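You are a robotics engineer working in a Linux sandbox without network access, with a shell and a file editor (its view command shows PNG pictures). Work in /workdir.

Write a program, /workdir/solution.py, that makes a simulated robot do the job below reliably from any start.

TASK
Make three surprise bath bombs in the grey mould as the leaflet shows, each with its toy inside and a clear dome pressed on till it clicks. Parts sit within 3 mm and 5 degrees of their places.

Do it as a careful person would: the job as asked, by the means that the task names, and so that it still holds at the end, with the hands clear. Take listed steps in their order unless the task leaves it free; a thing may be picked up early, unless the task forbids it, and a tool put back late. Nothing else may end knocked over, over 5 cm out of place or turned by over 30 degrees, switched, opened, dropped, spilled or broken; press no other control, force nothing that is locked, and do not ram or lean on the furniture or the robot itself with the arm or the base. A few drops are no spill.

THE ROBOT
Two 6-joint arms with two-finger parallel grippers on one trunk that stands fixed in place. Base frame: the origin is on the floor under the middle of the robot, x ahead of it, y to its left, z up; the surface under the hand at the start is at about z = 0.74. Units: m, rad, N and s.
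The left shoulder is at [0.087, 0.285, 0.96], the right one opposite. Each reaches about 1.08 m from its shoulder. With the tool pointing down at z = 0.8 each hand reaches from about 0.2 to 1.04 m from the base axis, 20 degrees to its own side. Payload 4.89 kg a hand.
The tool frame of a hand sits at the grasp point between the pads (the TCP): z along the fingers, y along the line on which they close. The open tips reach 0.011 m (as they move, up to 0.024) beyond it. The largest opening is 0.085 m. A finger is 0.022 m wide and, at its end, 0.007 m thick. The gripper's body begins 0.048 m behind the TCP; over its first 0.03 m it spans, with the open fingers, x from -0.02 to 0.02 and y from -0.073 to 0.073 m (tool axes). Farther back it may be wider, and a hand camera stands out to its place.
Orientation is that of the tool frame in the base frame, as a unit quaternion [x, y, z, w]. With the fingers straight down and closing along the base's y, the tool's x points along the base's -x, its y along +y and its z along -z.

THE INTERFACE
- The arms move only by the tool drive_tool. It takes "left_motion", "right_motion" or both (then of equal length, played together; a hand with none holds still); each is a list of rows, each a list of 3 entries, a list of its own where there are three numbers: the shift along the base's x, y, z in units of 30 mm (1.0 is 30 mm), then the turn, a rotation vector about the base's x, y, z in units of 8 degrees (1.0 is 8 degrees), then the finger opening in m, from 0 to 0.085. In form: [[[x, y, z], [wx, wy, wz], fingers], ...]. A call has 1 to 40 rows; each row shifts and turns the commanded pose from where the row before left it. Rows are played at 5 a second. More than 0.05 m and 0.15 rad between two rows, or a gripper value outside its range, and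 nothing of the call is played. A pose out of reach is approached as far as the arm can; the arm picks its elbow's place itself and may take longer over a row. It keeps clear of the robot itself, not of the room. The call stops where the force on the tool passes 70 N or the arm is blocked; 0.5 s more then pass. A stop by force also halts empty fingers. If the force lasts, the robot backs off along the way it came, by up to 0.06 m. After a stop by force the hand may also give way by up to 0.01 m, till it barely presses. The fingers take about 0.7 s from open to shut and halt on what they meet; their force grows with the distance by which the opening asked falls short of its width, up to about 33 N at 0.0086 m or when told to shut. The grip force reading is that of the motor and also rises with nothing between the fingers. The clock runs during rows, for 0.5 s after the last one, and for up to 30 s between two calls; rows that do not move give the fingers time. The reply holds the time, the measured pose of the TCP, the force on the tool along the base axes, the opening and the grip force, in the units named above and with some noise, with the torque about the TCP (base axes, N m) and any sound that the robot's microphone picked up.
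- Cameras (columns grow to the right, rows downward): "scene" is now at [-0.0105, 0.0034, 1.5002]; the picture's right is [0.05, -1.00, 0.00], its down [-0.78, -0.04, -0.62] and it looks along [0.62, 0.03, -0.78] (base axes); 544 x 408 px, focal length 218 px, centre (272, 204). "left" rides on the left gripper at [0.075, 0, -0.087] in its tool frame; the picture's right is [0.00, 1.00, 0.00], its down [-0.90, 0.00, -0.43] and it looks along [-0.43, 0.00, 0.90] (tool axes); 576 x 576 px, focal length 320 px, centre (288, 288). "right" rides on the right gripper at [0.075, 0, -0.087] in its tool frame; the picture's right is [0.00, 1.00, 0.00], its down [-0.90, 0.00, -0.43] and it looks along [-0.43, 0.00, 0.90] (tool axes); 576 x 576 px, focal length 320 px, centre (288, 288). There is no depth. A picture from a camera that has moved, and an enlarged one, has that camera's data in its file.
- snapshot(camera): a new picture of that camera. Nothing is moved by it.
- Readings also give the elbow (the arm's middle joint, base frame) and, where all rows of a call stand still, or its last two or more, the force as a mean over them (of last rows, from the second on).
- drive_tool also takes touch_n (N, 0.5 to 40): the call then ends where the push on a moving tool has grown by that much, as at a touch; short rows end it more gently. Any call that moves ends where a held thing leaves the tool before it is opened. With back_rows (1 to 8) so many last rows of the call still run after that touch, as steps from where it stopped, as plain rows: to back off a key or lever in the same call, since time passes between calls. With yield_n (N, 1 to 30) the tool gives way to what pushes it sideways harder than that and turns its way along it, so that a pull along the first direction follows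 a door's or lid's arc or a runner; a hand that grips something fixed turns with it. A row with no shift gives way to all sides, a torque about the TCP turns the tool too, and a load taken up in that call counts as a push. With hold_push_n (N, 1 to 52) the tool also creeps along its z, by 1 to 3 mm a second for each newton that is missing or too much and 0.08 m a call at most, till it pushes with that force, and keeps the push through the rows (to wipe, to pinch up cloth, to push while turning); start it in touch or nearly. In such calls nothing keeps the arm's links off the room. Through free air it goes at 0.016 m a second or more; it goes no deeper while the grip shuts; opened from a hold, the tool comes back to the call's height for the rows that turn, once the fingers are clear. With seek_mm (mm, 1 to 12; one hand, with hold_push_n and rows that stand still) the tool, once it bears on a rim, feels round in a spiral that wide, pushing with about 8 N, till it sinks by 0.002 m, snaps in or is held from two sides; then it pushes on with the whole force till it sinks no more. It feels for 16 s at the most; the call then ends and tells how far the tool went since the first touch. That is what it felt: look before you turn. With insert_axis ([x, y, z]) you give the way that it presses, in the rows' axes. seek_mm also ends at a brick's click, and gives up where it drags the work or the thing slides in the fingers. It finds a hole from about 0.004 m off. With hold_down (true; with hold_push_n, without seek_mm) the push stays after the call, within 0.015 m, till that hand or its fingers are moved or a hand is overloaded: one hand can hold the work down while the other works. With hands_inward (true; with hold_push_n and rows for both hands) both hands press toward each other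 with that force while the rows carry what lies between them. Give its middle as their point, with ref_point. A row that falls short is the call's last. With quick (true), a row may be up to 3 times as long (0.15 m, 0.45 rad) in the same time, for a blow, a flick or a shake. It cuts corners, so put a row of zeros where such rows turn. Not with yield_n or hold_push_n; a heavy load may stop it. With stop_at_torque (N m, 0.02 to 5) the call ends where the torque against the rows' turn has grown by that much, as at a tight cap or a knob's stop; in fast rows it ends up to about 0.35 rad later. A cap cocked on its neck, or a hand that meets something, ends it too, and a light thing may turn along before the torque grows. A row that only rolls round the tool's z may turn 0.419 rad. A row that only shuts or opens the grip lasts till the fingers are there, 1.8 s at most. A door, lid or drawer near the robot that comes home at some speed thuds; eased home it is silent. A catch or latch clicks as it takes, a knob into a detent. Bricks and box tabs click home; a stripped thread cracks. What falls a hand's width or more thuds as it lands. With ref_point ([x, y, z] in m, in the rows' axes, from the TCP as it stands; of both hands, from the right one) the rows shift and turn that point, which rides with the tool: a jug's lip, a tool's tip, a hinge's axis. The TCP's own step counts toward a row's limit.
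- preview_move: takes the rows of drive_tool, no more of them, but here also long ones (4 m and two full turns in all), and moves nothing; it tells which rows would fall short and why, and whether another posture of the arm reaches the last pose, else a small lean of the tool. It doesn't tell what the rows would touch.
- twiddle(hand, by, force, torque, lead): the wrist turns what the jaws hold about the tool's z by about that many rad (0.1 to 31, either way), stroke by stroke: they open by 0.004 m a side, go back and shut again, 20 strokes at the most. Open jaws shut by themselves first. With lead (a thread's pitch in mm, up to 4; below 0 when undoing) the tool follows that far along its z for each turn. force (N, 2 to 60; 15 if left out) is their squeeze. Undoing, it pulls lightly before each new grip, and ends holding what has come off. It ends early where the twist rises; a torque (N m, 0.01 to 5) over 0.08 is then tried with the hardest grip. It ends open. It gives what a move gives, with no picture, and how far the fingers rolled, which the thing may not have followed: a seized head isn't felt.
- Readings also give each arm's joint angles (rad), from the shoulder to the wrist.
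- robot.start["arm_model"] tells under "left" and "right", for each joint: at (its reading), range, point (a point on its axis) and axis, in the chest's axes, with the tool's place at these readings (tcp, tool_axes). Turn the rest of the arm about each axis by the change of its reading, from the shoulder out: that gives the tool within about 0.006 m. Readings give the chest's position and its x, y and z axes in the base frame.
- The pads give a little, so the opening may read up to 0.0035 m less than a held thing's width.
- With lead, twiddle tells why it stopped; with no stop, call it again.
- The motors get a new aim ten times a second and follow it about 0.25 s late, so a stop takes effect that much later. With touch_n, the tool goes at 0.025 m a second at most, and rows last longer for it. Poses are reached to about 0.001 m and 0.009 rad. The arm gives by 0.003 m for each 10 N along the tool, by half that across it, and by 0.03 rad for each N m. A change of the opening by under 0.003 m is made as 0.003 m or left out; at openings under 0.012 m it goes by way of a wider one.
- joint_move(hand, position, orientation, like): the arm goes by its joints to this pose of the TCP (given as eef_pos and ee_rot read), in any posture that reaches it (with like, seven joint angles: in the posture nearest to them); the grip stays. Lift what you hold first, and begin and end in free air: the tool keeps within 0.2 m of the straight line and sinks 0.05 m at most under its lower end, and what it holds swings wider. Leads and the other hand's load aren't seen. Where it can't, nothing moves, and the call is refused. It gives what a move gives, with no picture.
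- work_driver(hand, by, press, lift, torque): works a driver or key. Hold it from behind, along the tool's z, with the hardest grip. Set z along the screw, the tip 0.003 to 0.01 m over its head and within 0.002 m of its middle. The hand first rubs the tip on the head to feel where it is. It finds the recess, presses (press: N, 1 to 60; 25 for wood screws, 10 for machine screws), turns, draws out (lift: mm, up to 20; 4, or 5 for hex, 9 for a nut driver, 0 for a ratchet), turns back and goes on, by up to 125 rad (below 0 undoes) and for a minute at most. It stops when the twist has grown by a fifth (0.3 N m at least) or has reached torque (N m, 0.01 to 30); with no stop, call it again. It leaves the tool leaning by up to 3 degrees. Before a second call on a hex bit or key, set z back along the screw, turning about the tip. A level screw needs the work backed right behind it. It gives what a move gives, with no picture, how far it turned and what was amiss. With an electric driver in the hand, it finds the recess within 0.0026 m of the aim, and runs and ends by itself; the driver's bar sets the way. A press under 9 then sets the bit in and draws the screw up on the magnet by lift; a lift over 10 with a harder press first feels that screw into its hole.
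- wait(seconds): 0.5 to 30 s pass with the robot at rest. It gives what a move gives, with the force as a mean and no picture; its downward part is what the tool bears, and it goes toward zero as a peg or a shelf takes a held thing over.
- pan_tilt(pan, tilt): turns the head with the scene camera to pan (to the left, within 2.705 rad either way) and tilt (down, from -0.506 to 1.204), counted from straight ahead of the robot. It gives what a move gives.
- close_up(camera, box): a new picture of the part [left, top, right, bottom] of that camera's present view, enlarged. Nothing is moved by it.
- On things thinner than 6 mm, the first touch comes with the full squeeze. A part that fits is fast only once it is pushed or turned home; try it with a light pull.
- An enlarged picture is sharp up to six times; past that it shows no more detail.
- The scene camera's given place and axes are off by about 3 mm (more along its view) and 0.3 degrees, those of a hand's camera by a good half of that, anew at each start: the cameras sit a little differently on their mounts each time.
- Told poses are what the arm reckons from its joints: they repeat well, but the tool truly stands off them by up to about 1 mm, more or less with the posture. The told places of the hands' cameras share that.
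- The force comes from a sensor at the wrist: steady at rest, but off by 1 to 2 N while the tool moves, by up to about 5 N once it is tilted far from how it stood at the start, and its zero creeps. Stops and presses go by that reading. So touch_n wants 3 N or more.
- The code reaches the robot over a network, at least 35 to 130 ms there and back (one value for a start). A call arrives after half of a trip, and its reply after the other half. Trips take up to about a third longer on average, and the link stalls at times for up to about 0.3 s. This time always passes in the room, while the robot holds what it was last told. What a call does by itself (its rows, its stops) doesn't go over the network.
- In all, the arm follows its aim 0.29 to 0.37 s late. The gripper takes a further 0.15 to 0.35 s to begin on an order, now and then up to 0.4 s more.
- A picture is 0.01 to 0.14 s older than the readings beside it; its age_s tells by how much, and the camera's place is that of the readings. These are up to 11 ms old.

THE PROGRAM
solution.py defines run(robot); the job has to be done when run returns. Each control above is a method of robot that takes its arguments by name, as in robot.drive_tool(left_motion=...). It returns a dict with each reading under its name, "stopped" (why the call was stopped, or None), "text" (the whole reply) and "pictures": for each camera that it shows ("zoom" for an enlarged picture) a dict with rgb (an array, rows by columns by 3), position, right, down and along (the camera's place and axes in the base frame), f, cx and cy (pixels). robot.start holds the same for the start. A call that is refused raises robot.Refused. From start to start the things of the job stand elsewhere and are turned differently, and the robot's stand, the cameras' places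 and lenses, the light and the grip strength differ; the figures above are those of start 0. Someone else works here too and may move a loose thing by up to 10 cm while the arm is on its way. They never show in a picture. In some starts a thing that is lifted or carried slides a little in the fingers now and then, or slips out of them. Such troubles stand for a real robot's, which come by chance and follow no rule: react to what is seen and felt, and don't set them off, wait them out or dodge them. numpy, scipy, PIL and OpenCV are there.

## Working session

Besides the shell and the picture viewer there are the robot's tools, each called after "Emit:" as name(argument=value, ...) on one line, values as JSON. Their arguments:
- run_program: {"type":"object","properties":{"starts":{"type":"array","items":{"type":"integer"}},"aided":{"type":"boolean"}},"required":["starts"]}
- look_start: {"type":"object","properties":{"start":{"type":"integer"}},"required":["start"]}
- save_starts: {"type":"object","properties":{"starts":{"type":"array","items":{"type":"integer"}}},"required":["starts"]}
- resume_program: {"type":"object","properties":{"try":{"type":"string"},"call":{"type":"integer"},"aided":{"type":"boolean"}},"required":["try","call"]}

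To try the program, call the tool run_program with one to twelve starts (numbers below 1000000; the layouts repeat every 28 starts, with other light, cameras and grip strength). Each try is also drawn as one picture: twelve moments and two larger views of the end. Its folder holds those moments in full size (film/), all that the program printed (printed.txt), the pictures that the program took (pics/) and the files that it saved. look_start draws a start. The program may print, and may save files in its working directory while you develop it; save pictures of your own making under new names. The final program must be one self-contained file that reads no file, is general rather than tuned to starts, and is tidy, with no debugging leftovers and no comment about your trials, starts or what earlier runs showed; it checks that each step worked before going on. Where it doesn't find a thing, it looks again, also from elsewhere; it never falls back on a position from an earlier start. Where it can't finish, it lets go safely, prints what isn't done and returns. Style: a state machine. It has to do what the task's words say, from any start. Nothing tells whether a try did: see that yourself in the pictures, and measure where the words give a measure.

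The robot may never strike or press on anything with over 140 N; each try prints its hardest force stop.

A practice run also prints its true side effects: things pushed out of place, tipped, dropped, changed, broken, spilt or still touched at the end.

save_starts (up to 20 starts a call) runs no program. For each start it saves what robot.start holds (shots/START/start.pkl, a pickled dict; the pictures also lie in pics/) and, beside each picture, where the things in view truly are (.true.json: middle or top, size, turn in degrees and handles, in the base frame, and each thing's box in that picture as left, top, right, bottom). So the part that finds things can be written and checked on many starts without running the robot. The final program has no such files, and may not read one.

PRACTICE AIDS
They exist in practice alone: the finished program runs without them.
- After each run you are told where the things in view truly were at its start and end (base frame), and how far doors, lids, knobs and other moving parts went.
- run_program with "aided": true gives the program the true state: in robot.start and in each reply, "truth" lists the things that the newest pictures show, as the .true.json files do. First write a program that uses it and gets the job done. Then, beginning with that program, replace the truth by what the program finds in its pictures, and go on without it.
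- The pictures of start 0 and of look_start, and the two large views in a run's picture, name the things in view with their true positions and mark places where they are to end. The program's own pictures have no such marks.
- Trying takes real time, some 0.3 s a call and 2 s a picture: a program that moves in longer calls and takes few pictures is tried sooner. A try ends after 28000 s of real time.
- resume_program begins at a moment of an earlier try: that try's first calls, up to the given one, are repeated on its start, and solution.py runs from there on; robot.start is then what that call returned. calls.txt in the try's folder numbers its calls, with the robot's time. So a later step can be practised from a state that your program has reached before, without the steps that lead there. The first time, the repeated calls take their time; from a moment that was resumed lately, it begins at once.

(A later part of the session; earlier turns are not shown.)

View /tmp/last2.png

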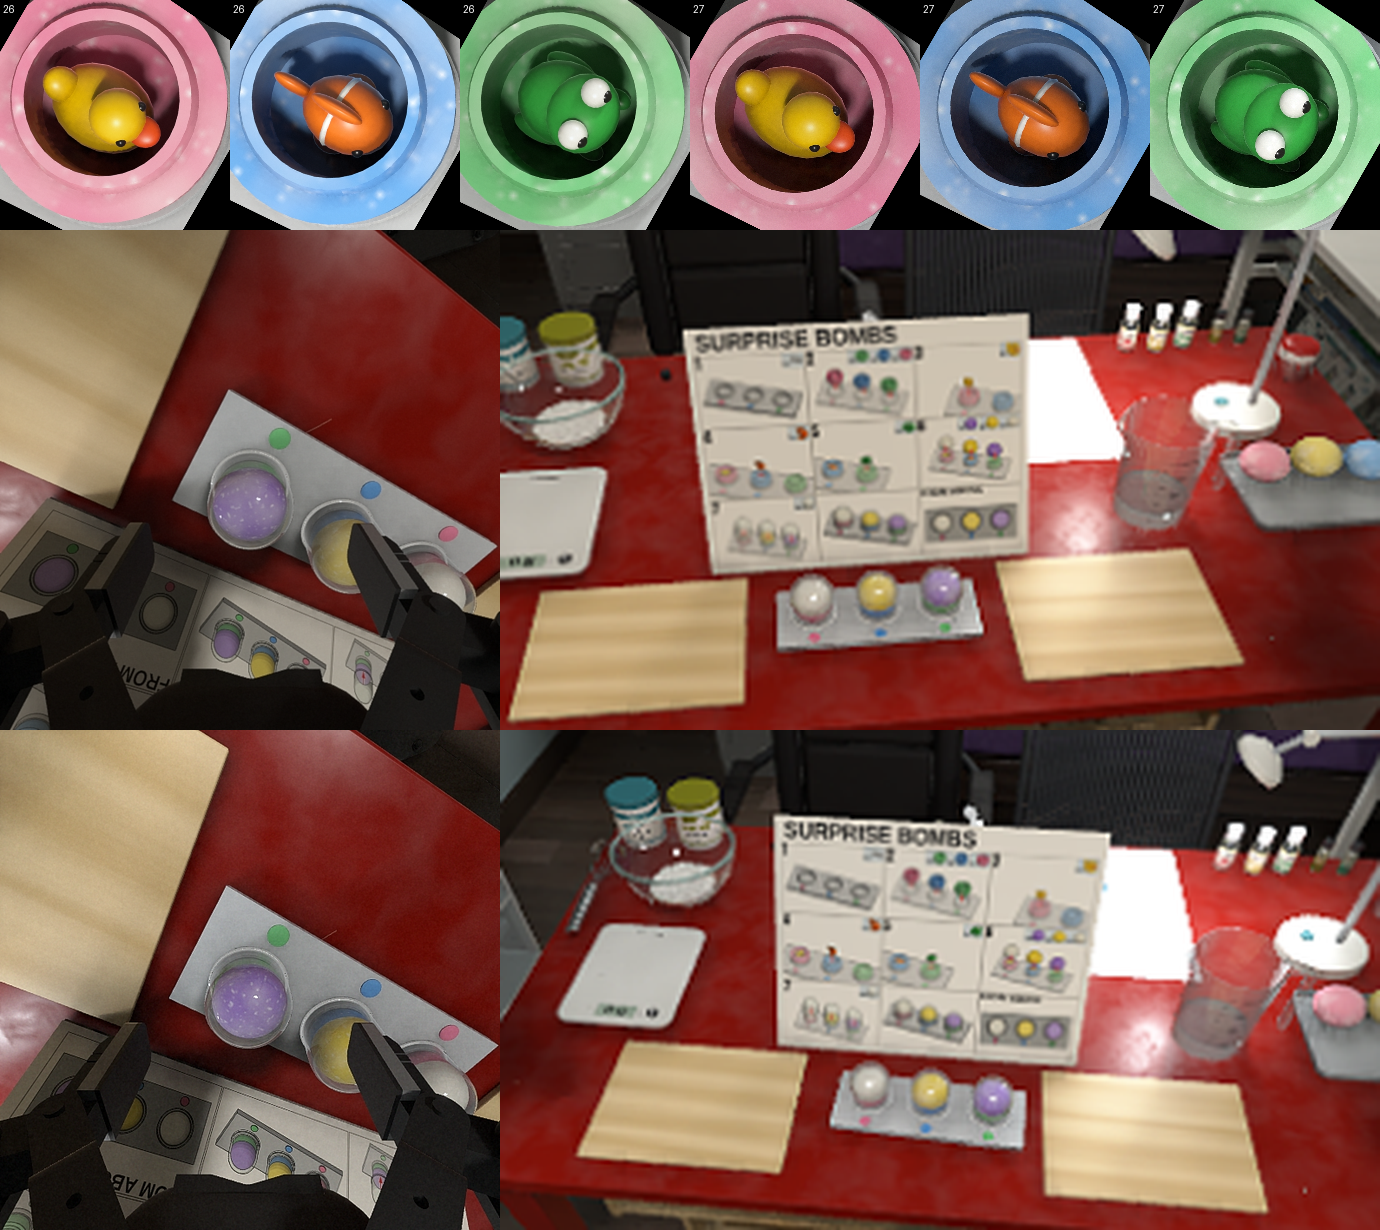

